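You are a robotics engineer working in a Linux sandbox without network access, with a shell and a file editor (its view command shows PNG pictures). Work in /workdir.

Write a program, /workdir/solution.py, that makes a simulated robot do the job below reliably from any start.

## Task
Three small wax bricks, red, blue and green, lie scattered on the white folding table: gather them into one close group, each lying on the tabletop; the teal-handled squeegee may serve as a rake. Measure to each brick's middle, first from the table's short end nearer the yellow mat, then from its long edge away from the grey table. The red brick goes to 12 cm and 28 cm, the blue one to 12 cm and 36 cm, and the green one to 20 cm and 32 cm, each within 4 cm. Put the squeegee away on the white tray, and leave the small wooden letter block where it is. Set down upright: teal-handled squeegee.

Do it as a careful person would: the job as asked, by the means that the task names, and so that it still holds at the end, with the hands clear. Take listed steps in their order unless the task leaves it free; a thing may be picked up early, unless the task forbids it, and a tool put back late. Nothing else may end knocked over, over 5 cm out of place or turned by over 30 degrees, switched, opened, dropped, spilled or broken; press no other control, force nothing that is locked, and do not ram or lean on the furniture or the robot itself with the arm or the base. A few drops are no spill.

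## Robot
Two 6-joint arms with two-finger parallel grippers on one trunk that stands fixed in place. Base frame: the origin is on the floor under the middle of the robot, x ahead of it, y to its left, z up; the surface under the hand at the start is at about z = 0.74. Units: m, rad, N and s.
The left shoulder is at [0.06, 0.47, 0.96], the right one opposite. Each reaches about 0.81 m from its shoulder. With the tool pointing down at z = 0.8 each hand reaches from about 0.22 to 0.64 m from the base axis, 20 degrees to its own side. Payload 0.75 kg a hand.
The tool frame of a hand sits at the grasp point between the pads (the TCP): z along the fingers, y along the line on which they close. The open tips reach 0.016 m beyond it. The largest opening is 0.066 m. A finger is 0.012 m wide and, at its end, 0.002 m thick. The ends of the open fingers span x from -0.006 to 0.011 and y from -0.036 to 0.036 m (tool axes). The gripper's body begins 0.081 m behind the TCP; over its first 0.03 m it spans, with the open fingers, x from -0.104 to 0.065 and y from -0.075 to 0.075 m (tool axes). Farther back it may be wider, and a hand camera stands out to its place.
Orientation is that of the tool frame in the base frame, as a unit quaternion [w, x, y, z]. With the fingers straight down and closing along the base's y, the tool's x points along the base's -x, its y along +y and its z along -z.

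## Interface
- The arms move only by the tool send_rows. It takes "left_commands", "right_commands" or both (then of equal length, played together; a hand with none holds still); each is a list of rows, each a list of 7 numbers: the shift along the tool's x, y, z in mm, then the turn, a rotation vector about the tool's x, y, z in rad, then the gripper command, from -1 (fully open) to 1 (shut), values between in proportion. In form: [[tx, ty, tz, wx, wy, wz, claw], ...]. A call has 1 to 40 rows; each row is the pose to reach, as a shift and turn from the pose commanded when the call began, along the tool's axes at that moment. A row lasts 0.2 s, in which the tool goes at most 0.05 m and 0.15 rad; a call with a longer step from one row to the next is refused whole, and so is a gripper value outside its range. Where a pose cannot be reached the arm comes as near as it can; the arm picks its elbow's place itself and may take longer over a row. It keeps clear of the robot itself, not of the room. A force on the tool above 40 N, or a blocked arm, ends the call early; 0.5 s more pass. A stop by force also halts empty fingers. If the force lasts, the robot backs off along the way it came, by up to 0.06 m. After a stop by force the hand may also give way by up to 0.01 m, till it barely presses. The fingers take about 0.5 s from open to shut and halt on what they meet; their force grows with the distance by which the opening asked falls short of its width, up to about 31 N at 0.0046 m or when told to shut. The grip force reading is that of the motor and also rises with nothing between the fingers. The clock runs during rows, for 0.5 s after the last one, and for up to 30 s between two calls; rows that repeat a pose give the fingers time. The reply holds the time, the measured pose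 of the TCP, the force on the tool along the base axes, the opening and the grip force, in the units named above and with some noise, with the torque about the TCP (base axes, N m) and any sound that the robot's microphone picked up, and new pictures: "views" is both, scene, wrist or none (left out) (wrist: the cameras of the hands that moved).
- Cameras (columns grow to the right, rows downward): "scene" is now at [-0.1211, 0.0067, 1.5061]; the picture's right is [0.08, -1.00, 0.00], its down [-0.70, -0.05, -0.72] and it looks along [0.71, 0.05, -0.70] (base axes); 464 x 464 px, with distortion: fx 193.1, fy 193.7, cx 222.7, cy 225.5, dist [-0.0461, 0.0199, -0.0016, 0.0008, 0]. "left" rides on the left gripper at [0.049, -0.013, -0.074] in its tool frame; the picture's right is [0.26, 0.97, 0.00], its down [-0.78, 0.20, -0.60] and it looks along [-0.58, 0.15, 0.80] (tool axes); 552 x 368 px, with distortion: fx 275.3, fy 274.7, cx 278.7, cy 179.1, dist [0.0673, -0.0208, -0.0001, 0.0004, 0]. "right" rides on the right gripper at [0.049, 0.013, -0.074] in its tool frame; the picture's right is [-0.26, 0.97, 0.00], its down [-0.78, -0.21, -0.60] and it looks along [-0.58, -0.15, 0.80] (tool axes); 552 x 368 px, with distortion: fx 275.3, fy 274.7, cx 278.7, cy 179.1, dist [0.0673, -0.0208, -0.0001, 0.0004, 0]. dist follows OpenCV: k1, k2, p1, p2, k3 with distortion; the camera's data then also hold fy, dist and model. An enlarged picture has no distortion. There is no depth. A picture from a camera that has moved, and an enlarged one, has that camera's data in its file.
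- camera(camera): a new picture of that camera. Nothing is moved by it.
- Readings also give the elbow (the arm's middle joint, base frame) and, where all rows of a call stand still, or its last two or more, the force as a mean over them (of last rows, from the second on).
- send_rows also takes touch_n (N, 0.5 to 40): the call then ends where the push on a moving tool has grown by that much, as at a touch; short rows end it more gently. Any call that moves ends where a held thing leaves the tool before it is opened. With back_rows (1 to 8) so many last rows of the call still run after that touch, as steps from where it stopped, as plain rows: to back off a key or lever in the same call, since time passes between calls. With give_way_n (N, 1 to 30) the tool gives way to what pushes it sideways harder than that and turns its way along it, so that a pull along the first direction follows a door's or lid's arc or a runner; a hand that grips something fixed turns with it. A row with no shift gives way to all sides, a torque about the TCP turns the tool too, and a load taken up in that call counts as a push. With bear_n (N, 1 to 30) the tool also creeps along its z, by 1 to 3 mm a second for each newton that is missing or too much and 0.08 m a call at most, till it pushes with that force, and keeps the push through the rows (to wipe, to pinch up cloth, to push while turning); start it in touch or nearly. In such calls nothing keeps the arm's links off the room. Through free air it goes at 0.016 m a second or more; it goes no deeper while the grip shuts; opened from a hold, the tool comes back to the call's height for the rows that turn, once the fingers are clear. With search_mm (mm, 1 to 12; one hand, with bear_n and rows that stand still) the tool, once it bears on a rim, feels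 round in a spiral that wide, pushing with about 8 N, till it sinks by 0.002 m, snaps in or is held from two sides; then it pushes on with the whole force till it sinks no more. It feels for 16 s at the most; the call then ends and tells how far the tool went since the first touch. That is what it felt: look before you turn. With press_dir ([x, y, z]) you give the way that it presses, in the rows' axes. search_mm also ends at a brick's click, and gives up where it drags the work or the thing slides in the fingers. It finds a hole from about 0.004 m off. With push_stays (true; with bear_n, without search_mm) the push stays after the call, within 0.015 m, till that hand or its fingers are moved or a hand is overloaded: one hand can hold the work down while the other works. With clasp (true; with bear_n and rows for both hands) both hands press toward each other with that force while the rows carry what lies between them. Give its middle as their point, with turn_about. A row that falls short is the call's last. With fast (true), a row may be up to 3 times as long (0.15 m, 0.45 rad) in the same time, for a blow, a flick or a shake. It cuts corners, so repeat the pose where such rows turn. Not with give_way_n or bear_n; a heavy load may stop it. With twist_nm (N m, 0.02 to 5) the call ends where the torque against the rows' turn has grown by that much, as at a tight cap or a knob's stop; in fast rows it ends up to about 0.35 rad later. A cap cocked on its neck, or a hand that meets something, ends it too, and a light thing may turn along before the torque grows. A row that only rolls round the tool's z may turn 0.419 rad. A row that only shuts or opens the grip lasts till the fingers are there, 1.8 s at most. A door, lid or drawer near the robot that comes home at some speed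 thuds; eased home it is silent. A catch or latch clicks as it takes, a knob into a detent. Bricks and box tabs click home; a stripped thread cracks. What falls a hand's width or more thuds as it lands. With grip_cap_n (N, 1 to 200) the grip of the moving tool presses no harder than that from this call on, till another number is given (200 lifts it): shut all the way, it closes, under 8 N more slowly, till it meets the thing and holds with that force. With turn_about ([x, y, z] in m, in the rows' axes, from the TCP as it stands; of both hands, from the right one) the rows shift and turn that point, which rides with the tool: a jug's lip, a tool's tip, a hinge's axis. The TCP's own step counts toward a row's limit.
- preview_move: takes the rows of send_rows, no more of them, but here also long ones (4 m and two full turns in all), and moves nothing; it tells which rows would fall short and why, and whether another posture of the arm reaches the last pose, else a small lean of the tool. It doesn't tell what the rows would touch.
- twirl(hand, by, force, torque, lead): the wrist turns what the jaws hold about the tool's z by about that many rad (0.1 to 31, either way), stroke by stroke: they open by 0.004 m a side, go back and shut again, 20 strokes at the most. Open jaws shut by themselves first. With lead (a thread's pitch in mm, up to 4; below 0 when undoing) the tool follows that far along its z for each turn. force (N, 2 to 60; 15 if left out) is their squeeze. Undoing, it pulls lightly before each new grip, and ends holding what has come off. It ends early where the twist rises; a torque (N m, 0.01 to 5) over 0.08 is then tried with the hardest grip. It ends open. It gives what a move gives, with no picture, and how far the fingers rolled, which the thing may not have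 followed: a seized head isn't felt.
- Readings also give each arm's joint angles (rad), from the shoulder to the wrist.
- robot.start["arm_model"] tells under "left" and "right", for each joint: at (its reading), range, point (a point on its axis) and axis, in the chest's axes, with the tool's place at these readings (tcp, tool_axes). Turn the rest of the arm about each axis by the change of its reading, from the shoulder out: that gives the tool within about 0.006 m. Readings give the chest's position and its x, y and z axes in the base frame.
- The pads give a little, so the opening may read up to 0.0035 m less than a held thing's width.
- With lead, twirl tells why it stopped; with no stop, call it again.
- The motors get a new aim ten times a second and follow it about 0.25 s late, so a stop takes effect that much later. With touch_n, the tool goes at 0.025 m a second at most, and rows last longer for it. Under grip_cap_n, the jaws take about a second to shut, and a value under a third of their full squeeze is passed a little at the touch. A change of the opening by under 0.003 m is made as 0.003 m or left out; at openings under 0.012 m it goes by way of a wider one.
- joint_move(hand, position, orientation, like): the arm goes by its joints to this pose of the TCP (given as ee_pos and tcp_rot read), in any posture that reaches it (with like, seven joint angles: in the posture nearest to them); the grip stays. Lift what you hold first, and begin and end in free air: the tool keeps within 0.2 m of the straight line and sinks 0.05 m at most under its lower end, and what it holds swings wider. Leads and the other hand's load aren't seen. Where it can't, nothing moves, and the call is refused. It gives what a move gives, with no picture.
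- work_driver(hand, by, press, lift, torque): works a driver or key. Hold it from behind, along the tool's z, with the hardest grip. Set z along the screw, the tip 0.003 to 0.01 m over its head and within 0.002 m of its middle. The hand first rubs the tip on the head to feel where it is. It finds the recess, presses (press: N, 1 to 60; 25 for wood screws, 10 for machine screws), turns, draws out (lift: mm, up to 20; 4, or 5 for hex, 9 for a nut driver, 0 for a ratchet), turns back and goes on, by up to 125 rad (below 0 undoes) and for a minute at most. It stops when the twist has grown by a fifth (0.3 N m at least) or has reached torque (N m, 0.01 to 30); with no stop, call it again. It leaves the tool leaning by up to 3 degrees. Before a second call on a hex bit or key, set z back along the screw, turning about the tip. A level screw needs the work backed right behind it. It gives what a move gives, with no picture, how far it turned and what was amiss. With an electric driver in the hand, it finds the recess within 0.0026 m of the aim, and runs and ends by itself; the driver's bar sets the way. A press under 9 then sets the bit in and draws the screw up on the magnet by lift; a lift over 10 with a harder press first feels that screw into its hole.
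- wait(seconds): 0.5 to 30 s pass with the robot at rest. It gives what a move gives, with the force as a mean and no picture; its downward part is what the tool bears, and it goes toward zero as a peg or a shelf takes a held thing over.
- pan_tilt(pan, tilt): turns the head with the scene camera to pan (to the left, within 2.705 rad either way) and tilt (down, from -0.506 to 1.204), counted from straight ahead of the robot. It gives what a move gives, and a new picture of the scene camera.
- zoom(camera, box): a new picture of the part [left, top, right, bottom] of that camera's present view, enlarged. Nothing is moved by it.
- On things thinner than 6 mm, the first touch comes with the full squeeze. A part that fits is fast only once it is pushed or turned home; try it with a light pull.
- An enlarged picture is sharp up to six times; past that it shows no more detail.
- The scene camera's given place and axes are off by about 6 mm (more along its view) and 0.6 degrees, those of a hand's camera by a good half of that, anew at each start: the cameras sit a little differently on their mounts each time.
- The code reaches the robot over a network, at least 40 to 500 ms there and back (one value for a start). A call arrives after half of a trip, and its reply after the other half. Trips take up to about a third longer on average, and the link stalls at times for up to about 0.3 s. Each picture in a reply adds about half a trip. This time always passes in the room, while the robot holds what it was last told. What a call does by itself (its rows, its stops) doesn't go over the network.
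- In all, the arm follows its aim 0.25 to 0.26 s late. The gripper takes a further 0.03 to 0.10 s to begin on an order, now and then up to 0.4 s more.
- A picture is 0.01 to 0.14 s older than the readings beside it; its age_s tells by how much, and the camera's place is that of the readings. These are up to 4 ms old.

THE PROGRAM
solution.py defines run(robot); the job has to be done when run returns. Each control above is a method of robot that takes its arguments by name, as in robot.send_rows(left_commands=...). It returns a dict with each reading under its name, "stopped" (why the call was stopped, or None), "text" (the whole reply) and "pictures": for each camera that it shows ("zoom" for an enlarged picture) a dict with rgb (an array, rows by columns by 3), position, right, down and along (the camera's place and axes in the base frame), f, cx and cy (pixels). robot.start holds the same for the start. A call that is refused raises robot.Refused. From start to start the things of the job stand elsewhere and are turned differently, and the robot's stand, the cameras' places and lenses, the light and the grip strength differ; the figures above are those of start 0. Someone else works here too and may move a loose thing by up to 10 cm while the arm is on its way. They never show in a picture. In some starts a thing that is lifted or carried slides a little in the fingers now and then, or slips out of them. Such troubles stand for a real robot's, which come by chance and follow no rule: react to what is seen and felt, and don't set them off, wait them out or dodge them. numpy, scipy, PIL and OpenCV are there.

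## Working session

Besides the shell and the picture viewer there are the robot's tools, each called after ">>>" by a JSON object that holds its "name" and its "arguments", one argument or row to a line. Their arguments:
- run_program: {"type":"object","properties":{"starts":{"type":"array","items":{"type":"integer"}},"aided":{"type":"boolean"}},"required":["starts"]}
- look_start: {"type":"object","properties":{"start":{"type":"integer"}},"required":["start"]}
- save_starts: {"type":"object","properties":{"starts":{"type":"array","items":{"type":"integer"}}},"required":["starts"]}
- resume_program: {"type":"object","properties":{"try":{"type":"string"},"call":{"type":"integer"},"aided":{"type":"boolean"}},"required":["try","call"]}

Start 0 reads:
clock: 0.0
left_ee_pos: [0.4058, 0.0997, 0.954]
left_tcp_rot: [-0.004, 0.001, 1.0, 0.005]
left_wrist_force: [-0.1, 0.2, -0.7]
left_ft_torque: [-0.03, -0.07, 0.02]
left_opening: 0.0659
left_grip_force: 0.1
left_joint angles: [0.819, 0.564, 0.0, 1.1, 0.0, 1.492, 0.817]
left_elbow: [0.204, 0.3159, 1.182]
right_ee_pos: [0.3689, -0.1957, 0.9464]
right_tcp_rot: [-0.003, -0.001, 1.0, -0.003]
right_wrist_force: [0.9, 0.5, 1.0]
right_ft_torque: [-0.05, 0.01, 0.0]
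right_opening: 0.0659
right_grip_force: 0.1
right_joint angles: [0.726, 0.241, 0.0, 1.637, 0.0, 1.272, 0.724]
right_elbow: [0.1572, -0.3842, 1.2369]
chest position: [0.0, -0.0, 0.96]
chest axes: [[1.0, -0.0004, 0.0], [0.0004, 1.0, 0.0], [0.0, 0.0, 1.0]]
head pan, tilt: [0.077, 0.771]
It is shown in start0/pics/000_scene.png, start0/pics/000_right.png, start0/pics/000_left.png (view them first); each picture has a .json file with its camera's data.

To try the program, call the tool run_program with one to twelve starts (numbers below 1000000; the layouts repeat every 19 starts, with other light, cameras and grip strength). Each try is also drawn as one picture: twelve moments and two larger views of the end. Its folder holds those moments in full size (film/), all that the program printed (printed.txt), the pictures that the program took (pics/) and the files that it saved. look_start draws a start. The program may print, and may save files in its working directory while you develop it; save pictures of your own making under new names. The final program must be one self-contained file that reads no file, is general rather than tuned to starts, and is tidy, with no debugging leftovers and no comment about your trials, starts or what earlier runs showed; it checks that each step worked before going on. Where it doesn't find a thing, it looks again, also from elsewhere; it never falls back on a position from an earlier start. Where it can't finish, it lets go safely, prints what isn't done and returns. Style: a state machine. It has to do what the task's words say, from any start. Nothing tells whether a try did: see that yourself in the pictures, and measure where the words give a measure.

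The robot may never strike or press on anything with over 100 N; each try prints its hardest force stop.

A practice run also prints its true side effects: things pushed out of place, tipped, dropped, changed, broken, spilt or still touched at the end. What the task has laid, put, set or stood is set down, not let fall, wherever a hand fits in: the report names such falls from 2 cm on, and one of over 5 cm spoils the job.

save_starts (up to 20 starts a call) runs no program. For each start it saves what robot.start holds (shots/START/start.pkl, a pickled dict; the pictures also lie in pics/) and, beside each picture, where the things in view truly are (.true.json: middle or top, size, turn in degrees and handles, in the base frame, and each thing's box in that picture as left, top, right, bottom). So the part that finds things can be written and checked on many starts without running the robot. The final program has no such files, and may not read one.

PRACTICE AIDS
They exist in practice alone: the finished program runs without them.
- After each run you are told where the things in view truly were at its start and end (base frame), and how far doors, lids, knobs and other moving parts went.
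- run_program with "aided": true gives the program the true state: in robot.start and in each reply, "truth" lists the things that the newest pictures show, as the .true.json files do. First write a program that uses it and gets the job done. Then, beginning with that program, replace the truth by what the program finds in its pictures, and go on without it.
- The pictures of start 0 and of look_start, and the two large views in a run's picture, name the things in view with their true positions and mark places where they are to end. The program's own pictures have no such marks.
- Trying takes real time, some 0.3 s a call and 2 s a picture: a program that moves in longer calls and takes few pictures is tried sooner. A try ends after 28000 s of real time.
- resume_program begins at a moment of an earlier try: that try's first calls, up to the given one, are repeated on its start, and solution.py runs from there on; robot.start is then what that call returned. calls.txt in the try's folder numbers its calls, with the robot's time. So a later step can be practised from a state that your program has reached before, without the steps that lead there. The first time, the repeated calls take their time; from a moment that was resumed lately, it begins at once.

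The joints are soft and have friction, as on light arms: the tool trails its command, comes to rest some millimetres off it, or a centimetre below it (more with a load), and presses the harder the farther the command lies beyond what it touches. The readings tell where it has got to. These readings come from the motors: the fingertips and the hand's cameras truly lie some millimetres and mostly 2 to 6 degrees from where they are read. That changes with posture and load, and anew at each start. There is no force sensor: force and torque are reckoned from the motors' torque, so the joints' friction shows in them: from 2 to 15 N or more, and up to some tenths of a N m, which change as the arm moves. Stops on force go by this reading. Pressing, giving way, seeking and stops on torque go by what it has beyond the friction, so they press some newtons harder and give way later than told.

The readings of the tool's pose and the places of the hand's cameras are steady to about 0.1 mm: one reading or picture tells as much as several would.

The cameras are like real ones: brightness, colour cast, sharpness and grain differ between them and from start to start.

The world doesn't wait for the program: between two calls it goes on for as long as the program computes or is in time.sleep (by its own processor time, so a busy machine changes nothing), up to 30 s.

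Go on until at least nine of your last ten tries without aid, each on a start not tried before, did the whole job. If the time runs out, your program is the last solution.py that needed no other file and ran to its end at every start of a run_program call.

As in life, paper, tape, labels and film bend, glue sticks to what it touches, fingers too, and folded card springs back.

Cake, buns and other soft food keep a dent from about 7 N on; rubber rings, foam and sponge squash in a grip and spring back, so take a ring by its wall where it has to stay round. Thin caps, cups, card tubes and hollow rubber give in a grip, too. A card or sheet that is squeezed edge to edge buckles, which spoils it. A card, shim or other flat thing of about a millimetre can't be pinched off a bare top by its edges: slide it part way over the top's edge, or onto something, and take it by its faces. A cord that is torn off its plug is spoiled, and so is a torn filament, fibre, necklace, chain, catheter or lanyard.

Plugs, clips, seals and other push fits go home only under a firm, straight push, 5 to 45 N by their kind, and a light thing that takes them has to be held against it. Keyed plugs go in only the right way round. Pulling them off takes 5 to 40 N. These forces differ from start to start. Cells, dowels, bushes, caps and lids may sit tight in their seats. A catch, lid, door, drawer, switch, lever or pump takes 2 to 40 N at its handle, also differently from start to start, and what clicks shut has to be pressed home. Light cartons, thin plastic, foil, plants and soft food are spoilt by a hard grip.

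```bash
cd /workdir; ls -laR . | head -50; cat start0/pics/*.json; nproc; free -g; python3 -V; pip list 2>/dev/null | head -50
```

```text
.:
total 16
drwxr-xr-x  4 agent agent 4096 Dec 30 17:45 .
drwxr-xr-x 22 root  root  4096 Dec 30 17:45 ..
drwxr-xr-x  2 agent agent 4096 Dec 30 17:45 pics
drwxr-xr-x  3 agent agent 4096 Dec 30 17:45 start0

./pics:
total 8
drwxr-xr-x 2 agent agent 4096 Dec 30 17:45 .
drwxr-xr-x 4 agent agent 4096 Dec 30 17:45 ..

./start0:
total 12
drwxr-xr-x 3 agent agent 4096 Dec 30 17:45 .
drwxr-xr-x 4 agent agent 4096 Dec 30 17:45 ..
drwxr-xr-x 2 agent agent 4096 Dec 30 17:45 pics

./start0/pics:
total 908
drwxr-xr-x 2 agent agent   4096 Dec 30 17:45 .
drwxr-xr-x 3 agent agent   4096 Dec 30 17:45 ..
-rw-r--r-- 1 agent agent    273 Jan  1  1970 000_left.json
-rw-r--r-- 1 agent agent 267062 Jan  1  1970 000_left.png
-rw-r--r-- 1 agent agent    280 Jan  1  1970 000_right.json
-rw-r--r-- 1 agent agent 299595 Jan  1  1970 000_right.png
-rw-r--r-- 1 agent agent    278 Jan  1  1970 000_scene.json
-rw-r--r-- 1 agent agent 334825 Jan  1  1970 000_scene.png
{"position": [0.359, 0.0871, 1.0286], "right": [-0.2543, 0.967, 0.012], "down": [0.7813, 0.1982, 0.5918], "along": [0.5699, 0.1599, -0.806], "f": 275.3, "cx": 278.7, "cy": 179.1, "fy": 274.7, "dist": [0.0673, -0.0208, -0.0001, 0.0004, 0], "model": "radial", "age_s": 0.027}{"position": [0.3213, -0.1828, 1.0193], "right": [0.2531, 0.9673, -0.0092], "down": [0.7799, -0.1984, 0.5935], "along": [0.5723, -0.1575, -0.8047], "f": 275.3, "cx": 278.7, "cy": 179.1, "fy": 274.7, "dist": [0.0673, -0.0208, -0.0001, 0.0004, 0], "model": "radial", "age_s": 0.018}{"position": [-0.1211, 0.0067, 1.5061], "right": [0.0767, -0.9971, 0.0], "down": [-0.6953, -0.0535, -0.7167], "along": [0.7146, 0.0549, -0.6973], "f": 193.1, "cx":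 222.7, "cy": 225.5, "fy": 193.7, "dist": [-0.0461, 0.0199, -0.0016, 0.0008, 0], "model": "radial", "age_s": 0.038}2
               total        used        free      shared  buff/cache   available
Mem:               3           0           3           0           0           3
Swap:              0           0           0
Python 3.13.15
```

View /workdir/start0/pics/000_scene.png

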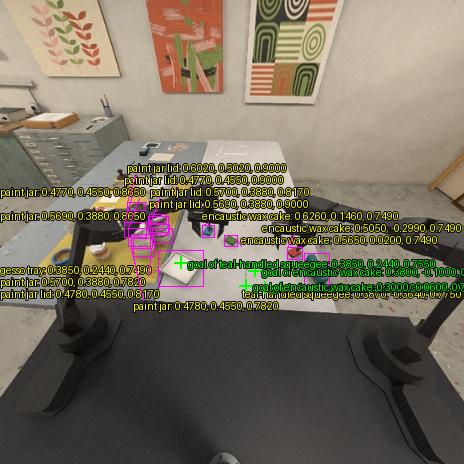

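View /workdir/start0/pics/000_left.png

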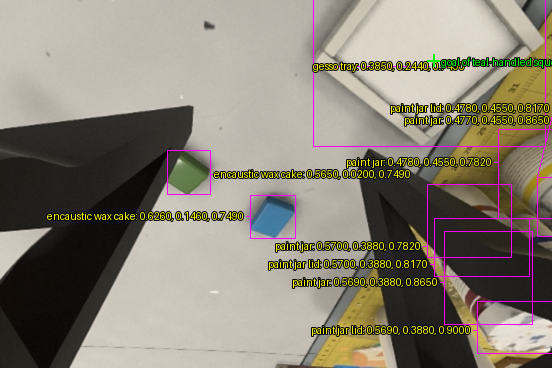

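View /workdir/start0/pics/000_right.png

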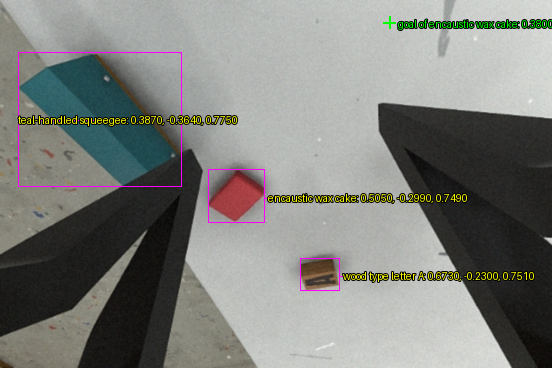

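>>> {"name": "save_starts", "arguments": {
  "starts": [0,1,2,3,4,5,6,7,8,9,10,11,12,13,14,15,16,17,18]
}}

```text
shots/0: start.pkl, pics/000_scene.true.json, pics/000_right.true.json, pics/000_left.true.json
shots/1: start.pkl, pics/000_scene.true.json, pics/000_right.true.json, pics/000_left.true.json
shots/2: start.pkl, pics/000_scene.true.json, pics/000_right.true.json, pics/000_left.true.json
shots/3: start.pkl, pics/000_scene.true.json, pics/000_right.true.json, pics/000_left.true.json
shots/4: start.pkl, pics/000_scene.true.json, pics/000_right.true.json, pics/000_left.true.json
shots/5: start.pkl, pics/000_scene.true.json, pics/000_right.true.json, pics/000_left.true.json
shots/6: start.pkl, pics/000_scene.true.json, pics/000_right.true.json, pics/000_left.true.json
shots/7: start.pkl, pics/000_scene.true.json, pics/000_right.true.json, pics/000_left.true.json
shots/8: start.pkl, pics/000_scene.true.json, pics/000_right.true.json, pics/000_left.true.json
shots/9: start.pkl, pics/000_scene.true.json, pics/000_right.true.json, pics/000_left.true.json
shots/10: start.pkl, pics/000_scene.true.json, pics/000_right.true.json, pics/000_left.true.json
shots/11: start.pkl, pics/000_scene.true.json, pics/000_right.true.json, pics/000_left.true.json
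shots/12: start.pkl, pics/000_scene.true.json, pics/000_right.true.json, pics/000_left.true.json
shots/13: start.pkl, pics/000_scene.true.json, pics/000_right.true.json, pics/000_left.true.json
shots/14: start.pkl, pics/000_scene.true.json, pics/000_right.true.json, pics/000_left.true.json
shots/15: start.pkl, pics/000_scene.true.json, pics/000_right.true.json, pics/000_left.true.json
shots/16: start.pkl, pics/000_scene.true.json, pics/000_right.true.json, pics/000_left.true.json
shots/17: start.pkl, pics/000_scene.true.json, pics/000_right.true.json, pics/000_left.true.json
shots/18: start.pkl, pics/000_scene.true.json, pics/000_right.true.json, pics/000_left.true.json
```

>>> {"name": "look_start", "arguments": {
  "start": 1
}}

```text
clock: 0.0
left_ee_pos: [0.3817, 0.1699, 0.9555]
left_tcp_rot: [-0.003, 0.0, 1.0, 0.004]
left_wrist_force: [-0.3, 0.2, 0.5]
left_ft_torque: [0.01, 0.04, 0.01]
left_opening: 0.066
left_grip_force: 0.0
left_joint angles: [0.75, 0.318, 0.0, 1.494, 0.0, 1.34, 0.75]
left_elbow: [0.1699, 0.3671, 1.226]
right_ee_pos: [0.3844, -0.1646, 0.9558]
right_tcp_rot: [-0.004, 0.0, 1.0, -0.004]
right_wrist_force: [-0.1, 0.5, 0.7]
right_ft_torque: [-0.06, 0.01, -0.02]
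right_opening: 0.066
right_grip_force: 0.1
right_joint angles: [0.756, 0.339, 0.0, 1.459, 0.0, 1.356, 0.756]
right_elbow: [0.1731, -0.3629, 1.2229]
chest position: [0.0, -0.0, 0.96]
chest axes: [[1.0, -0.0004, 0.0], [0.0004, 1.0, 0.0], [0.0, 0.0, 1.0]]
head pan, tilt: [0.122, 1.023]
pictures: runs/002_start1/pics/000_scene.png, runs/002_start1/pics/000_right.png, runs/002_start1/pics/000_left.png
```

```bash
cd /workdir; ls shots/0 shots/0/pics; cat shots/0/pics/*.true.json; python3 -c "
import pickle
d=pickle.load(open('shots/0/start.pkl','rb'))
for k,v in d.items():
    if k=='pictures':
        for c,p in v.items(): print(c,{a:(b if a!='rgb' else b.shape) for a,b in p.items()})
    else: print(k,':',v)
"; python3 -c "
import numpy, scipy, cv2, PIL; print(numpy.__version__, scipy.__version__, cv2.__version__, PIL.__version__)
import matplotlib"
```

```text
shots/0:
pics
start.pkl

shots/0/pics:
000_left.json
000_left.png
000_left.true.json
000_right.json
000_right.png
000_right.true.json
000_scene.json
000_scene.png
000_scene.true.json
{"time_s": 0.0, "things": [{"name": "encaustic wax cake", "centre": [0.565, 0.02, 0.749], "size": [0.044, 0.06, 0.018], "yaw": -35.0, "tilt": 0, "foot_top_z": [0.74, 0.758], "box": [167, 150, 210, 194]}, {"name": "white folding table", "top": [1.09, -0.05, 0.74], "size": [1.68, 0.66], "yaw": 180.0}, {"name": "encaustic wax cake", "centre": [0.505, -0.299, 0.749], "size": [0.044, 0.06, 0.018], "yaw": -147.0, "tilt": 0, "foot_top_z": [0.74, 0.758]}, {"name": "encaustic wax cake", "centre": [0.626, 0.146, 0.749], "size": [0.044, 0.06, 0.018], "yaw": 74.0, "tilt": 0, "foot_top_z": [0.74, 0.758], "box": [250, 195, 295, 238]}, {"name": "teal-handled squeegee", "centre": [0.387, -0.364, 0.775], "size": [0.13, 0.032, 0.07], "yaw": -168.0, "tilt":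 0, "foot_top_z": [0.74, 0.81]}, {"name": "gesso tray", "centre": [0.385, 0.244, 0.749], "size": [0.13, 0.16, 0.018], "yaw": -24.0, "tilt": 0, "foot_top_z": [0.74, 0.758], "box": [313, -17, 545, 146]}, {"name": "paint jar lid", "centre": [0.569, 0.388, 0.9], "size": [0.094, 0.094, 0.016], "yaw": 114.0, "tilt": 0, "foot_top_z": [0.892, 0.908], "box": [477, 301, 563, 353]}, {"name": "paint jar", "centre": [0.569, 0.388, 0.865], "size": [0.092, 0.092, 0.08], "yaw": 114.0, "tilt": 0, "foot_top_z": [0.825, 0.905], "box": [444, 231, 532, 324]}, {"name": "paint jar lid", "centre": [0.57, 0.388, 0.817], "size": [0.094, 0.094, 0.016], "yaw": 105.0, "tilt": 0, "foot_top_z": [0.809, 0.825], "box": [434, 218, 529, 276]}, {"name": "paint jar lid", "centre": [0.477, 0.455, 0.9], "size": [0.094, 0.094, 0.016], "yaw": 114.0, "tilt": 0, "foot_top_z": [0.892, 0.908]}, {"name": "wood type letter A", "centre": [0.673, -0.23, 0.751], "size": [0.034, 0.05, 0.023], "yaw": 180.0, "tilt": 0, "foot_top_z": [0.74, 0.763]}, {"name": "paint jar", "centre": [0.477, 0.455, 0.865], "size": [0.092, 0.092, 0.08], "yaw": 114.0, "tilt": 0, "foot_top_z": [0.825, 0.905], "box": [553, 200, 569, 244]}, {"name": "paint jar", "centre": [0.57, 0.388, 0.782], "size": [0.092, 0.092, 0.08], "yaw": 105.0, "tilt": 0, "foot_top_z": [0.742, 0.822], "box": [427, 184, 511, 257]}, {"name": "paint jar lid", "centre": [0.478, 0.455, 0.817], "size": [0.094, 0.094, 0.016], "yaw": 105.0, "tilt": 0, "foot_top_z": [0.809, 0.825], "box": [537, 177, 569, 236]}, {"name": "paint jar", "centre": [0.478, 0.455, 0.782], "size": [0.092, 0.092, 0.08], "yaw": 105.0, "tilt": 0, "foot_top_z": [0.742, 0.822], "box": [498, 129, 569, 218]}, {"name": "paint jar lid", "centre": [0.602, 0.502, 0.9], "size": [0.094, 0.094, 0.016], "yaw": 114.0, "tilt":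 0, "foot_top_z": [0.892, 0.908]}]}{"time_s": 0.0, "things": [{"name": "encaustic wax cake", "centre": [0.565, 0.02, 0.749], "size": [0.044, 0.06, 0.018], "yaw": -35.0, "tilt": 0, "foot_top_z": [0.74, 0.758]}, {"name": "white folding table", "top": [1.09, -0.05, 0.74], "size": [1.68, 0.66], "yaw": 180.0}, {"name": "encaustic wax cake", "centre": [0.505, -0.299, 0.749], "size": [0.044, 0.06, 0.018], "yaw": -147.0, "tilt": 0, "foot_top_z": [0.74, 0.758], "box": [208, 169, 264, 222]}, {"name": "encaustic wax cake", "centre": [0.626, 0.146, 0.749], "size": [0.044, 0.06, 0.018], "yaw": 74.0, "tilt": 0, "foot_top_z": [0.74, 0.758]}, {"name": "teal-handled squeegee", "centre": [0.387, -0.364, 0.775], "size": [0.13, 0.032, 0.07], "yaw": -168.0, "tilt": 0, "foot_top_z": [0.74, 0.81], "box": [18, 52, 181, 186]}, {"name": "gesso tray", "centre": [0.385, 0.244, 0.749], "size": [0.13, 0.16, 0.018], "yaw": -24.0, "tilt": 0, "foot_top_z": [0.74, 0.758]}, {"name": "paint jar lid", "centre": [0.569, 0.388, 0.9], "size": [0.094, 0.094, 0.016], "yaw": 114.0, "tilt": 0, "foot_top_z": [0.892, 0.908]}, {"name": "paint jar", "centre": [0.569, 0.388, 0.865], "size": [0.092, 0.092, 0.08], "yaw": 114.0, "tilt": 0, "foot_top_z": [0.825, 0.905]}, {"name": "paint jar lid", "centre": [0.57, 0.388, 0.817], "size": [0.094, 0.094, 0.016], "yaw": 105.0, "tilt": 0, "foot_top_z": [0.809, 0.825]}, {"name": "paint jar lid", "centre": [0.477, 0.455, 0.9], "size": [0.094, 0.094, 0.016], "yaw": 114.0, "tilt": 0, "foot_top_z": [0.892, 0.908]}, {"name": "wood type letter A", "centre": [0.673, -0.23, 0.751], "size": [0.034, 0.05, 0.023], "yaw": 180.0, "tilt": 0, "foot_top_z": [0.74, 0.763], "box": [300, 258, 339, 290]}, {"name": "paint jar", "centre": [0.477, 0.455, 0.865], "size": [0.092, 0.092, 0.08], "yaw": 114.0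, "tilt": 0, "foot_top_z": [0.825, 0.905]}, {"name": "paint jar", "centre": [0.57, 0.388, 0.782], "size": [0.092, 0.092, 0.08], "yaw": 105.0, "tilt": 0, "foot_top_z": [0.742, 0.822]}, {"name": "paint jar lid", "centre": [0.478, 0.455, 0.817], "size": [0.094, 0.094, 0.016], "yaw": 105.0, "tilt": 0, "foot_top_z": [0.809, 0.825]}, {"name": "paint jar", "centre": [0.478, 0.455, 0.782], "size": [0.092, 0.092, 0.08], "yaw": 105.0, "tilt": 0, "foot_top_z": [0.742, 0.822]}, {"name": "paint jar lid", "centre": [0.602, 0.502, 0.9], "size": [0.094, 0.094, 0.016], "yaw": 114.0, "tilt": 0, "foot_top_z": [0.892, 0.908]}]}{"time_s": 0.0, "things": [{"name": "encaustic wax cake", "centre": [0.565, 0.02, 0.749], "size": [0.044, 0.06, 0.018], "yaw": -35.0, "tilt": 0, "foot_top_z": [0.74, 0.758], "box": [224, 235, 237, 246]}, {"name": "white folding table", "top": [1.09, -0.05, 0.74], "size": [1.68, 0.66], "yaw": 180.0}, {"name": "encaustic wax cake", "centre": [0.505, -0.299, 0.749], "size": [0.044, 0.06, 0.018], "yaw": -147.0, "tilt": 0, "foot_top_z": [0.74, 0.758], "box": [287, 247, 302, 259]}, {"name": "encaustic wax cake", "centre": [0.626, 0.146, 0.749], "size": [0.044, 0.06, 0.018], "yaw": 74.0, "tilt": 0, "foot_top_z": [0.74, 0.758], "box": [202, 225, 214, 237]}, {"name": "teal-handled squeegee", "centre": [0.387, -0.364, 0.775], "size": [0.13, 0.032, 0.07], "yaw": -168.0, "tilt": 0, "foot_top_z": [0.74, 0.81], "box": [304, 253, 329, 288]}, {"name": "gesso tray", "centre": [0.385, 0.244, 0.749], "size": [0.13, 0.16, 0.018], "yaw": -24.0, "tilt": 0, "foot_top_z": [0.74, 0.758], "box": [158, 250, 203, 286]}, {"name": "paint jar lid", "centre": [0.569, 0.388, 0.9], "size": [0.094, 0.094, 0.016], "yaw": 114.0, "tilt": 0, "foot_top_z": [0.892, 0.908], "box": [149, 214, 166, 223]}, {"name":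 "paint jar", "centre": [0.569, 0.388, 0.865], "size": [0.092, 0.092, 0.08], "yaw": 114.0, "tilt": 0, "foot_top_z": [0.825, 0.905], "box": [148, 216, 168, 232]}, {"name": "paint jar lid", "centre": [0.57, 0.388, 0.817], "size": [0.094, 0.094, 0.016], "yaw": 105.0, "tilt": 0, "foot_top_z": [0.809, 0.825], "box": [150, 224, 169, 235]}, {"name": "paint jar lid", "centre": [0.477, 0.455, 0.9], "size": [0.094, 0.094, 0.016], "yaw": 114.0, "tilt": 0, "foot_top_z": [0.892, 0.908], "box": [124, 222, 146, 237]}, {"name": "wood type letter A", "centre": [0.673, -0.23, 0.751], "size": [0.034, 0.05, 0.023], "yaw": 180.0, "tilt": 0, "foot_top_z": [0.74, 0.763]}, {"name": "paint jar", "centre": [0.477, 0.455, 0.865], "size": [0.092, 0.092, 0.08], "yaw": 114.0, "tilt": 0, "foot_top_z": [0.825, 0.905], "box": [128, 228, 150, 246]}, {"name": "paint jar", "centre": [0.57, 0.388, 0.782], "size": [0.092, 0.092, 0.08], "yaw": 105.0, "tilt": 0, "foot_top_z": [0.742, 0.822], "box": [152, 228, 172, 243]}, {"name": "paint jar lid", "centre": [0.478, 0.455, 0.817], "size": [0.094, 0.094, 0.016], "yaw": 105.0, "tilt": 0, "foot_top_z": [0.809, 0.825], "box": [131, 234, 150, 248]}, {"name": "paint jar", "centre": [0.478, 0.455, 0.782], "size": [0.092, 0.092, 0.08], "yaw": 105.0, "tilt": 0, "foot_top_z": [0.742, 0.822], "box": [133, 238, 154, 256]}, {"name": "paint jar lid", "centre": [0.602, 0.502, 0.9], "size": [0.094, 0.094, 0.016], "yaw": 114.0, "tilt": 0, "foot_top_z": [0.892, 0.908], "box": [127, 202, 145, 210]}]}stopped : None
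text : clock: 0.0
left_ee_pos: [0.4058, 0.0997, 0.954]
left_tcp_rot: [-0.004, 0.001, 1.0, 0.005]
left_wrist_force: [-0.1, 0.2, -0.7]
left_ft_torque: [-0.03, -0.07, 0.02]
left_opening: 0.0659
left_grip_force: 0.1
left_joint angles: [0.819, 0.564, 0.0, 1.1, 0.0, 1.492, 0.817]
left_elbow: [0.204, 0.3159, 1.182]
right_ee_pos: [0.3689, -0.1957, 0.9464]
right_tcp_rot: [-0.003, -0.001, 1.0, -0.003]
right_wrist_force: [0.9, 0.5, 1.0]
right_ft_torque: [-0.05, 0.01, 0.0]
right_opening: 0.0659
right_grip_force: 0.1
right_joint angles: [0.726, 0.241, 0.0, 1.637, 0.0, 1.272, 0.724]
right_elbow: [0.1572, -0.3842, 1.2369]
chest position: [0.0, -0.0, 0.96]
chest axes: [[1.0, -0.0004, 0.0], [0.0004, 1.0, 0.0], [0.0, 0.0, 1.0]]
head pan, tilt: [0.077, 0.771]
clock : 0.0
left_ee_pos : [0.4058, 0.0997, 0.954]
left_tcp_rot : [-0.004, 0.001, 1.0, 0.005]
left_wrist_force : [-0.1, 0.2, -0.7]
left_ft_torque : [-0.03, -0.07, 0.02]
left_opening : 0.0659
left_grip_force : 0.1
left_joint angles : [0.819, 0.564, 0.0, 1.1, 0.0, 1.492, 0.817]
left_elbow : [0.204, 0.3159, 1.182]
right_ee_pos : [0.3689, -0.1957, 0.9464]
right_tcp_rot : [-0.003, -0.001, 1.0, -0.003]
right_wrist_force : [0.9, 0.5, 1.0]
right_ft_torque : [-0.05, 0.01, 0.0]
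right_opening : 0.0659
right_grip_force : 0.1
right_joint angles : [0.726, 0.241, 0.0, 1.637, 0.0, 1.272, 0.724]
right_elbow : [0.1572, -0.3842, 1.2369]
chest position : [0.0, -0.0, 0.96]
chest axes : [[1.0, -0.0004, 0.0], [0.0004, 1.0, 0.0], [0.0, 0.0, 1.0]]
head pan, tilt : [0.077, 0.771]
scene {'position': array([-0.1211,  0.0067,  1.5061]), 'right': array([ 0.0767, -0.9971,  0.    ]), 'down': array([-0.6953, -0.0535, -0.7167]), 'along': array([ 0.7146,  0.0549, -0.6973]), 'f': 193.1, 'cx': 222.7, 'cy': 225.5, 'fy': 193.7, 'dist': array([-0.0461,  0.0199, -0.0016,  0.0008,  0.    ]), 'model': 'radial', 'age_s': 0.038, 'rgb': (464, 464, 3)}
right {'position': array([ 0.3213, -0.1828,  1.0193]), 'right': array([ 0.2531,  0.9673, -0.0092]), 'down': array([ 0.7799, -0.1984,  0.5935]), 'along': array([ 0.5723, -0.1575, -0.8047]), 'f': 275.3, 'cx': 278.7, 'cy': 179.1, 'fy': 274.7, 'dist': array([ 0.0673, -0.0208, -0.0001,  0.0004,  0.    ]), 'model': 'radial', 'age_s': 0.018, 'rgb': (368, 552, 3)}
left {'position': array([0.359 , 0.0871, 1.0286]), 'right': array([-0.2543,  0.967 ,  0.012 ]), 'down': array([0.7813, 0.1982, 0.5918]), 'along': array([ 0.5699,  0.1599, -0.806 ]), 'f': 275.3, 'cx': 278.7, 'cy': 179.1, 'fy': 274.7, 'dist': array([ 0.0673, -0.0208, -0.0001,  0.0004,  0.    ]), 'model': 'radial', 'age_s': 0.027, 'rgb': (368, 552, 3)}
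arm_model : {'left': {'at': [0.81943, 0.56426, 0.0, 1.09973, -0.00017, 1.49208, 0.81647], 'range': [[-3.05433, 3.05433], [-1.81514, 1.22173], [0.0, 0.0], [0.03491, 3.10669], [-3.05433, 3.05433], [-1.8326, 2.19911], [-3.05433, 3.05433]], 'point': [[0.06, 0.47, -0.048], [0.06, 0.47, 0.0], [0.06, 0.47, 0.0], [0.2039, 0.316, 0.2217], [0.3398, 0.1705, 0.2031], [0.4078, 0.0977, 0.1938], [0.4068, 0.0989, 0.089]], 'axis': [[0.0, 0.0, -1.0], [0.7307, 0.6827, 0.0], [0.0, 0.0, 0.0], [0.7307, 0.6827, 0.0], [-0.6797, 0.7276, 0.093], [0.7307, 0.6827, 0.0001], [0.0098, -0.0107, 0.9999]], 'slides': [False, False, False, False, False, False, False], 'tcp': [0.4059, 0.0999, -0.006], 'tool_axes': [[-1.0, 0.002, 0.0091], [0.0021, 0.9999, 0.0106], [-0.009, 0.0106, -0.9999]]}, 'right': {'at': [0.72676, 0.2412, 0.0, 1.63782, -0.00087, 1.27269, 0.72379], 'range': [[-3.05433, 3.05433], [-1.81514, 1.22173], [0.0, 0.0], [0.03491, 3.10669], [-3.05433, 3.05433], [-1.8326, 2.19911], [-3.05433, 3.05433]], 'point': [[0.06, -0.47, -0.048], [0.06, -0.47, 0.0], [0.06, -0.47, 0.0], [0.1568, -0.384, 0.2771], [0.2992, -0.2573, 0.2164], [0.3704, -0.194, 0.1861], [0.3697, -0.1948, 0.0814]], 'axis': [[0.0, 0.0, 1.0], [-0.6644, 0.7474, 0.0], [0.0, 0.0, 0.0], [-0.6644, 0.7474, 0.0], [0.7122, 0.6331, -0.3033], [-0.6646, 0.7472, -0.0008], [-0.007, -0.0073, -0.9999]], 'slides': [False, False, False, False, False, False, False], 'tcp': [0.3691, -0.1955, -0.0136], 'tool_axes': [[-1.0, -0.0023, 0.0062], [-0.0024, 1.0, -0.0072], [-0.0062, -0.0073, -1.0]]}}
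2.3.5 1.16.1 4.12.0 12.3.0Traceback (most recent call last):
  File "<string>", line 3, in <module>
    import matplotlib
ModuleNotFoundError: No module named 'matplotlib'
```

View /workdir/runs/002_start1/pics/000_scene.png

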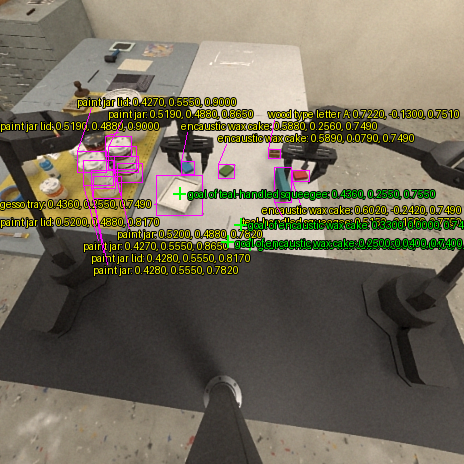

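```bash
cd /workdir; cat > tab.py <<'E'
import json,pickle,numpy as np
for s in range(19):
    T={}
    things=[]
    for c in ['scene','left','right']:
        for t in json.load(open(f'shots/{s}/pics/000_{c}.true.json'))['things']:
            t=dict(t); t.pop('box',None)
            if t not in things: things.append(t)
    d=pickle.load(open(f'shots/{s}/start.pkl','rb'))
    print('---',s,d['head pan, tilt'],d['left_ee_pos'],d['right_ee_pos'],d['pictures']['scene']['position'],d['pictures']['scene']['f'],d['pictures']['left']['f'], d['chest position'])
    for t in things:
        if 'lid' in t['name']: continue
        if 'jar' in t['name'] and t['centre'][2]<0.85: continue
        print('   ',t['name'],t.get('centre',t.get('top')),t['size'],t['yaw'],t.get('tilt'))
E
python3 tab.py
```

```text
--- 0 [0.077, 0.771] [0.4058, 0.0997, 0.954] [0.3689, -0.1957, 0.9464] [-0.1211  0.0067  1.5061] 193.1 275.3 [0.0, -0.0, 0.96]
    encaustic wax cake [0.565, 0.02, 0.749] [0.044, 0.06, 0.018] -35.0 0
    white folding table [1.09, -0.05, 0.74] [1.68, 0.66] 180.0 None
    encaustic wax cake [0.505, -0.299, 0.749] [0.044, 0.06, 0.018] -147.0 0
    encaustic wax cake [0.626, 0.146, 0.749] [0.044, 0.06, 0.018] 74.0 0
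    teal-handled squeegee [0.387, -0.364, 0.775] [0.13, 0.032, 0.07] -168.0 0
    gesso tray [0.385, 0.244, 0.749] [0.13, 0.16, 0.018] -24.0 0
    paint jar [0.569, 0.388, 0.865] [0.092, 0.092, 0.08] 114.0 0
    wood type letter A [0.673, -0.23, 0.751] [0.034, 0.05, 0.023] 180.0 0
    paint jar [0.477, 0.455, 0.865] [0.092, 0.092, 0.08] 114.0 0
--- 1 [0.122, 1.023] [0.3817, 0.1699, 0.9555] [0.3844, -0.1646, 0.9558] [-0.1362  0.0088  1.4862] 232.7 275.3 [0.0, -0.0, 0.96]
    encaustic wax cake [0.589, 0.079, 0.749] [0.044, 0.06, 0.018] 56.0 0
    white folding table [1.04, 0.05, 0.74] [1.68, 0.66] 180.0 None
    encaustic wax cake [0.602, -0.242, 0.749] [0.044, 0.06, 0.018] -164.0 0
    encaustic wax cake [0.588, 0.256, 0.749] [0.044, 0.06, 0.018] -50.0 0
    teal-handled squeegee [0.515, -0.156, 0.775] [0.13, 0.032, 0.07] 11.0 0
    gesso tray [0.436, 0.255, 0.749] [0.13, 0.16, 0.018] 75.0 0
    paint jar [0.519, 0.488, 0.865] [0.092, 0.092, 0.08] 114.0 0
    wood type letter A [0.722, -0.13, 0.751] [0.034, 0.05, 0.023] 180.0 0
    paint jar [0.427, 0.555, 0.865] [0.092, 0.092, 0.08] 114.0 0
--- 2 [-0.208, 0.789] [0.3443, 0.0854, 1.011] [0.4532, -0.3138, 1.0034] [-0.1236 -0.0176  1.5047] 223.3 275.3 [0.0, -0.0001, 0.9599]
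    encaustic wax cake [0.637, -0.149, 0.749] [0.044, 0.06, 0.018] -169.0 0
    white folding table [1.19, -0.1, 0.74] [1.68, 0.66] -180.0 None
    encaustic wax cake [0.675, -0.321, 0.749] [0.044, 0.06, 0.018] -102.0 0
    encaustic wax cake [0.586, 0.079, 0.749] [0.044, 0.06, 0.018] -62.0 0
    teal-handled squeegee [0.496, -0.374, 0.775] [0.13, 0.032, 0.07] 138.0 0
    gesso tray [0.348, 0.151, 0.749] [0.13, 0.16, 0.018] 173.0 0
    wood type letter A [0.68, -0.241, 0.751] [0.034, 0.05, 0.023] -180.0 0
    paint jar [0.577, 0.405, 0.865] [0.092, 0.092, 0.08] 114.0 0
    paint jar [0.669, 0.338, 0.865] [0.092, 0.092, 0.08] 114.0 0
--- 3 [-0.183, 0.949] [0.2892, 0.0211, 1.0381] [0.4596, -0.3757, 1.0093] [-0.1321 -0.0137  1.4916] 245.7 275.3 [-0.0001, -0.0001, 0.9602]
    encaustic wax cake [0.668, -0.18, 0.749] [0.044, 0.06, 0.018] 68.0 0
    white folding table [1.19, -0.1, 0.74] [1.68, 0.66] 180.0 None
    encaustic wax cake [0.568, -0.353, 0.749] [0.044, 0.06, 0.018] -152.0 0
    encaustic wax cake [0.385, -0.019, 0.749] [0.044, 0.06, 0.018] -161.0 0
    teal-handled squeegee [0.44, -0.361, 0.775] [0.13, 0.032, 0.07] -72.0 0
    gesso tray [0.405, 0.174, 0.749] [0.13, 0.16, 0.018] 170.0 0
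    wood type letter A [0.636, -0.28, 0.751] [0.034, 0.05, 0.023] 180.0 0
--- 4 [0.162, 1.038] [0.3571, 0.2178, 0.9975] [0.3756, -0.182, 0.9451] [-0.1377  0.0113  1.4851] 226.2 275.3 [-0.0001, -0.0001, 0.96]
    encaustic wax cake [0.595, -0.059, 0.749] [0.044, 0.06, 0.018] 73.0 0
    white folding table [1.19, 0.1, 0.74] [1.68, 0.66] 180.0 None
    encaustic wax cake [0.53, -0.153, 0.749] [0.044, 0.06, 0.018] 166.0 0
    encaustic wax cake [0.68, 0.16, 0.749] [0.044, 0.06, 0.018] -69.0 0
    teal-handled squeegee [0.393, -0.217, 0.775] [0.13, 0.032, 0.07] 84.0 0
    gesso tray [0.419, 0.294, 0.749] [0.13, 0.16, 0.018] -144.0 0
    wood type letter A [0.757, -0.08, 0.751] [0.034, 0.05, 0.023] 180.0 0
--- 5 [-0.243, 0.737] [0.2901, 0.0073, 1.0369] [0.3855, -0.303, 0.9988] [-0.1218 -0.0211  1.5092] 248.2 275.3 [0.0001, 0.0001, 0.9599]
    encaustic wax cake [0.656, -0.238, 0.749] [0.044, 0.06, 0.018] 180.0 0
    white folding table [1.19, -0.1, 0.74] [1.68, 0.66] 180.0 None
    encaustic wax cake [0.575, -0.216, 0.749] [0.044, 0.06, 0.018] 161.0 0
    encaustic wax cake [0.581, -0.073, 0.749] [0.044, 0.06, 0.018] -85.0 0
    teal-handled squeegee [0.375, -0.282, 0.775] [0.13, 0.032, 0.07] 8.0 0
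    gesso tray [0.449, 0.102, 0.749] [0.13, 0.16, 0.018] 97.0 0
    wood type letter A [0.68, -0.321, 0.751] [0.034, 0.05, 0.023] 180.0 0
--- 6 [-0.084, 0.97] [0.3535, 0.0208, 0.9795] [0.4156, -0.3667, 0.9561] [-0.1324 -0.0062  1.4901] 187.9 275.3 [0.0, 0.0001, 0.9599]
    encaustic wax cake [0.542, -0.174, 0.749] [0.044, 0.06, 0.018] 177.0 0
    white folding table [1.14, -0.1, 0.74] [1.68, 0.66] 180.0 None
    encaustic wax cake [0.542, -0.319, 0.749] [0.044, 0.06, 0.018] 16.0 0
    encaustic wax cake [0.614, 0.114, 0.749] [0.044, 0.06, 0.018] 65.0 0
    teal-handled squeegee [0.414, -0.394, 0.775] [0.13, 0.032, 0.07] 122.0 0
    gesso tray [0.357, 0.123, 0.749] [0.13, 0.16, 0.018] 83.0 0
    wood type letter A [0.758, -0.28, 0.751] [0.034, 0.05, 0.023] 180.0 0
    paint jar [0.619, 0.338, 0.865] [0.092, 0.092, 0.08] 114.0 0
--- 7 [-0.122, 0.829] [0.3536, -0.0098, 0.953] [0.4213, -0.4188, 0.9762] [-0.1244 -0.0101  1.5011] 209.6 275.3 [-0.0001, 0.0, 0.9599]
    encaustic wax cake [0.691, -0.217, 0.749] [0.044, 0.06, 0.018] 31.0 0
    white folding table [1.14, -0.15, 0.74] [1.68, 0.66] 180.0 None
    encaustic wax cake [0.513, -0.461, 0.749] [0.044, 0.06, 0.018] -74.0 0
    encaustic wax cake [0.486, -0.052, 0.749] [0.044, 0.06, 0.018] -125.0 0
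    teal-handled squeegee [0.297, -0.359, 0.775] [0.13, 0.032, 0.07] -24.0 0
    gesso tray [0.362, 0.144, 0.749] [0.13, 0.16, 0.018] -6.0 0
    wood type letter A [0.63, -0.309, 0.751] [0.034, 0.05, 0.023] 180.0 0
    paint jar [0.619, 0.288, 0.865] [0.092, 0.092, 0.08] 114.0 0
    paint jar [0.527, 0.355, 0.865] [0.092, 0.092, 0.08] 114.0 0
--- 8 [-0.143, 0.909] [0.3521, 0.035, 0.965] [0.3772, -0.3238, 0.9497] [-0.1292 -0.0113  1.4947] 187.1 275.3 [0.0, -0.0, 0.9601]
    encaustic wax cake [0.683, -0.183, 0.749] [0.044, 0.06, 0.018] -133.0 0
    white folding table [1.09, -0.1, 0.74] [1.68, 0.66] -180.0 None
    encaustic wax cake [0.55, -0.209, 0.749] [0.044, 0.06, 0.018] 176.0 0
    encaustic wax cake [0.632, 0.116, 0.749] [0.044, 0.06, 0.018] -100.0 0
    teal-handled squeegee [0.399, -0.279, 0.775] [0.13, 0.032, 0.07] -75.0 0
    gesso tray [0.4, 0.068, 0.749] [0.13, 0.16, 0.018] 3.0 0
    paint jar [0.569, 0.338, 0.865] [0.092, 0.092, 0.08] 114.0 0
    wood type letter A [0.707, -0.28, 0.751] [0.034, 0.05, 0.023] -180.0 0
    paint jar [0.477, 0.405, 0.865] [0.092, 0.092, 0.08] 114.0 0
--- 9 [-0.141, 1.04] [0.3481, 0.0686, 1.0171] [0.3717, -0.1908, 0.9765] [-0.1377 -0.0097  1.485 ] 216.1 275.3 [-0.0, -0.0002, 0.9599]
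    encaustic wax cake [0.637, -0.081, 0.749] [0.044, 0.06, 0.018] 95.0 0
    white folding table [1.24, -0.051, 0.74] [1.68, 0.66] 180.0 None
    encaustic wax cake [0.461, -0.326, 0.749] [0.044, 0.06, 0.018] -159.0 0
    encaustic wax cake [0.659, 0.107, 0.749] [0.044, 0.06, 0.018] -64.0 0
    teal-handled squeegee [0.447, -0.214, 0.775] [0.13, 0.032, 0.07] 174.0 0
    gesso tray [0.396, 0.161, 0.749] [0.13, 0.16, 0.018] 20.0 0
    wood type letter A [0.73, -0.277, 0.751] [0.034, 0.05, 0.023] 180.0 0
--- 10 [-0.028, 0.735] [0.3796, 0.1745, 0.9307] [0.3632, -0.2065, 0.9473] [-0.1192 -0.0024  1.5093] 204.2 275.3 [-0.0, -0.0001, 0.9601]
    encaustic wax cake [0.599, -0.064, 0.749] [0.044, 0.06, 0.018] 17.0 0
    white folding table [1.14, 0.05, 0.74] [1.68, 0.66] 180.0 None
    encaustic wax cake [0.548, -0.191, 0.749] [0.044, 0.06, 0.018] 107.0 0
    encaustic wax cake [0.638, 0.077, 0.749] [0.044, 0.06, 0.018] 38.0 0
    teal-handled squeegee [0.332, -0.252, 0.775] [0.13, 0.032, 0.07] 53.0 0
    gesso tray [0.394, 0.225, 0.749] [0.13, 0.16, 0.018] 158.0 0
    wood type letter A [0.63, -0.161, 0.751] [0.034, 0.05, 0.023] 180.0 0
    paint jar [0.619, 0.488, 0.865] [0.092, 0.092, 0.08] 114.0 0
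    paint jar [0.527, 0.555, 0.865] [0.092, 0.092, 0.08] 114.0 0
--- 11 [-0.175, 0.904] [0.3538, 0.0112, 0.9817] [0.3666, -0.2528, 1.0129] [-0.1293 -0.0137  1.4951] 228.8 275.3 [0.0, -0.0001, 0.9598]
    encaustic wax cake [0.554, -0.214, 0.749] [0.044, 0.06, 0.018] -123.0 0
    white folding table [1.14, -0.1, 0.74] [1.68, 0.66] 180.0 None
    encaustic wax cake [0.619, -0.321, 0.749] [0.044, 0.06, 0.018] -34.0 0
    encaustic wax cake [0.529, 0.119, 0.749] [0.044, 0.06, 0.018] -169.0 0
    teal-handled squeegee [0.42, -0.425, 0.775] [0.13, 0.032, 0.07] -51.0 0
    gesso tray [0.381, 0.185, 0.749] [0.13, 0.16, 0.018] 127.0 0
    paint jar [0.619, 0.338, 0.865] [0.092, 0.092, 0.08] 114.0 0
    paint jar [0.527, 0.405, 0.865] [0.092, 0.092, 0.08] 114.0 0
--- 12 [0.045, 0.93] [0.3528, 0.0344, 0.9974] [0.3995, -0.2481, 1.0005] [-0.1297  0.0035  1.4931] 191.2 275.3 [-0.0, 0.0002, 0.9597]
    encaustic wax cake [0.579, -0.187, 0.749] [0.044, 0.06, 0.018] -174.0 0
    white folding table [1.19, -0.05, 0.74] [1.68, 0.66] -180.0 None
    encaustic wax cake [0.445, -0.315, 0.749] [0.044, 0.06, 0.018] -93.0 0
    encaustic wax cake [0.585, -0.018, 0.749] [0.044, 0.06, 0.018] 95.0 0
    teal-handled squeegee [0.351, -0.267, 0.775] [0.13, 0.032, 0.07] 92.0 0
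    gesso tray [0.359, 0.205, 0.749] [0.13, 0.16, 0.018] 157.0 0
    wood type letter A [0.637, -0.23, 0.751] [0.034, 0.05, 0.023] -180.0 0
--- 13 [-0.312, 0.899] [0.4116, 0.0722, 0.9426] [0.333, -0.3161, 1.0136] [-0.1316 -0.0242  1.4955] 218.8 275.3 [-0.0001, 0.0, 0.9598]
    encaustic wax cake [0.652, -0.122, 0.749] [0.044, 0.06, 0.018] 153.0 0
    white folding table [1.09, -0.1, 0.74] [1.68, 0.66] 180.0 None
    encaustic wax cake [0.628, -0.394, 0.749] [0.044, 0.06, 0.018] -43.0 0
    encaustic wax cake [0.577, 0.12, 0.749] [0.044, 0.06, 0.018] 134.0 0
    teal-handled squeegee [0.288, -0.405, 0.775] [0.13, 0.032, 0.07] 74.0 0
    gesso tray [0.337, 0.106, 0.749] [0.13, 0.16, 0.018] -120.0 0
    paint jar [0.569, 0.338, 0.865] [0.092, 0.092, 0.08] 114.0 0
    paint jar [0.477, 0.405, 0.865] [0.092, 0.092, 0.08] 114.0 0
--- 14 [0.023, 1.005] [0.3946, 0.1387, 0.9767] [0.4246, -0.2735, 1.0139] [-0.1345  0.0016  1.4875] 203.1 275.3 [-0.0, 0.0002, 0.96]
    encaustic wax cake [0.52, -0.155, 0.749] [0.044, 0.06, 0.018] 143.0 0
    white folding table [1.19, 0.0, 0.74] [1.68, 0.66] 180.0 None
    encaustic wax cake [0.61, -0.168, 0.749] [0.044, 0.06, 0.018] 163.0 0
    encaustic wax cake [0.581, 0.047, 0.749] [0.044, 0.06, 0.018] -3.0 0
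    teal-handled squeegee [0.484, -0.246, 0.775] [0.13, 0.032, 0.07] -168.0 0
    gesso tray [0.393, 0.228, 0.749] [0.13, 0.16, 0.018] -180.0 0
    wood type letter A [0.68, -0.217, 0.751] [0.034, 0.05, 0.023] 180.0 0
    paint jar [0.669, 0.438, 0.865] [0.092, 0.092, 0.08] 114.0 0
    paint jar [0.577, 0.505, 0.865] [0.092, 0.092, 0.08] 114.0 0
--- 15 [-0.175, 1.011] [0.3535, 0.0184, 0.9919] [0.3805, -0.3275, 0.9425] [-0.1359 -0.0126  1.4872] 213.8 275.3 [0.0002, 0.0001, 0.96]
    encaustic wax cake [0.572, -0.148, 0.749] [0.044, 0.06, 0.018] -9.0 0
    white folding table [1.14, -0.1, 0.74] [1.68, 0.66] -180.0 None
    encaustic wax cake [0.522, -0.262, 0.749] [0.044, 0.06, 0.018] -15.0 0
    encaustic wax cake [0.513, 0.006, 0.749] [0.044, 0.06, 0.018] -139.0 0
    teal-handled squeegee [0.29, -0.298, 0.775] [0.13, 0.032, 0.07] -149.0 0
    gesso tray [0.363, 0.045, 0.749] [0.13, 0.16, 0.018] 24.0 0
    wood type letter A [0.586, -0.28, 0.751] [0.034, 0.05, 0.023] -180.0 0
    paint jar [0.619, 0.338, 0.865] [0.092, 0.092, 0.08] 114.0 0
    paint jar [0.527, 0.405, 0.865] [0.092, 0.092, 0.08] 114.0 0
--- 16 [-0.103, 1.045] [0.4074, 0.0913, 0.9541] [0.4109, -0.3153, 1.0375] [-0.1377 -0.0071  1.4846] 237.4 275.3 [-0.0, -0.0002, 0.9601]
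    encaustic wax cake [0.565, -0.019, 0.749] [0.044, 0.06, 0.018] -158.0 0
    white folding table [1.14, -0.05, 0.74] [1.68, 0.66] 180.0 None
    encaustic wax cake [0.534, -0.178, 0.749] [0.044, 0.06, 0.018] -134.0 0
    encaustic wax cake [0.557, 0.109, 0.749] [0.044, 0.06, 0.018] -121.0 0
    teal-handled squeegee [0.304, -0.38, 0.775] [0.13, 0.032, 0.07] 44.0 0
    gesso tray [0.382, 0.163, 0.749] [0.13, 0.16, 0.018] -132.0 0
    wood type letter A [0.63, -0.267, 0.751] [0.034, 0.05, 0.023] 180.0 0
    paint jar [0.619, 0.388, 0.865] [0.092, 0.092, 0.08] 114.0 0
    paint jar [0.527, 0.455, 0.865] [0.092, 0.092, 0.08] 114.0 0
--- 17 [-0.152, 1.025] [0.4061, 0.0991, 0.9642] [0.4924, -0.3231, 0.9333] [-0.1366 -0.0107  1.4861] 233.0 275.3 [-0.0, -0.0001, 0.9599]
    encaustic wax cake [0.607, -0.07, 0.749] [0.044, 0.06, 0.018] 149.0 0
    white folding table [1.09, -0.05, 0.74] [1.68, 0.66] 180.0 None
    encaustic wax cake [0.579, -0.255, 0.749] [0.044, 0.06, 0.018] 170.0 0
    encaustic wax cake [0.443, -0.021, 0.749] [0.044, 0.06, 0.018] -105.0 0
    teal-handled squeegee [0.361, -0.321, 0.775] [0.13, 0.032, 0.07] 130.0 0
    gesso tray [0.406, 0.19, 0.749] [0.13, 0.16, 0.018] -88.0 0
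    wood type letter A [0.653, -0.23, 0.751] [0.034, 0.05, 0.023] 180.0 0
    paint jar [0.569, 0.388, 0.865] [0.092, 0.092, 0.08] 114.0 0
    paint jar [0.477, 0.455, 0.865] [0.092, 0.092, 0.08] 114.0 0
--- 18 [-0.143, 0.845] [0.2887, 0.0276, 1.0377] [0.4404, -0.3184, 0.9372] [-0.1254 -0.0117  1.5   ] 216.2 275.3 [-0.0003, -0.0, 0.96]
    encaustic wax cake [0.67, -0.185, 0.749] [0.044, 0.06, 0.018] -47.0 0
    white folding table [1.09, -0.1, 0.74] [1.68, 0.66] 180.0 None
    encaustic wax cake [0.469, -0.259, 0.749] [0.044, 0.06, 0.018] -167.0 0
    encaustic wax cake [0.611, 0.07, 0.749] [0.044, 0.06, 0.018] 99.0 0
    teal-handled squeegee [0.329, -0.333, 0.775] [0.13, 0.032, 0.07] -111.0 0
    gesso tray [0.357, 0.071, 0.749] [0.13, 0.16, 0.018] 25.0 0
    wood type letter A [0.625, -0.28, 0.751] [0.034, 0.05, 0.023] 180.0 0
```

```bash
cd /workdir; mkdir -p my; cat > mont.py <<'E'
import pickle,numpy as np,cv2
ims=[]
for s in range(19):
    d=pickle.load(open(f'shots/{s}/start.pkl','rb'))
    im=d['pictures']['scene']['rgb'].copy()
    cv2.putText(im,str(s),(5,20),0,0.7,(255,0,0),2)
    ims.append(im)
ims.append(np.zeros_like(ims[0]))
for k in range(2):
    a=ims[k*10:k*10+10]+[ims[-1]]*2
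    M=np.vstack([np.hstack(a[i*4:i*4+4]) for i in range(3)])
    cv2.imwrite(f'my/scenes{k}.png',M[:,:,::-1])
d=pickle.load(open(f'shots/0/start.pkl','rb'))
cv2.imwrite('my/s0.png',cv2.resize(d['pictures']['scene']['rgb'],None,fx=3,fy=3,interpolation=cv2.INTER_CUBIC)[:,:,::-1])
E
python3 mont.py
```

```text
(no output)
```

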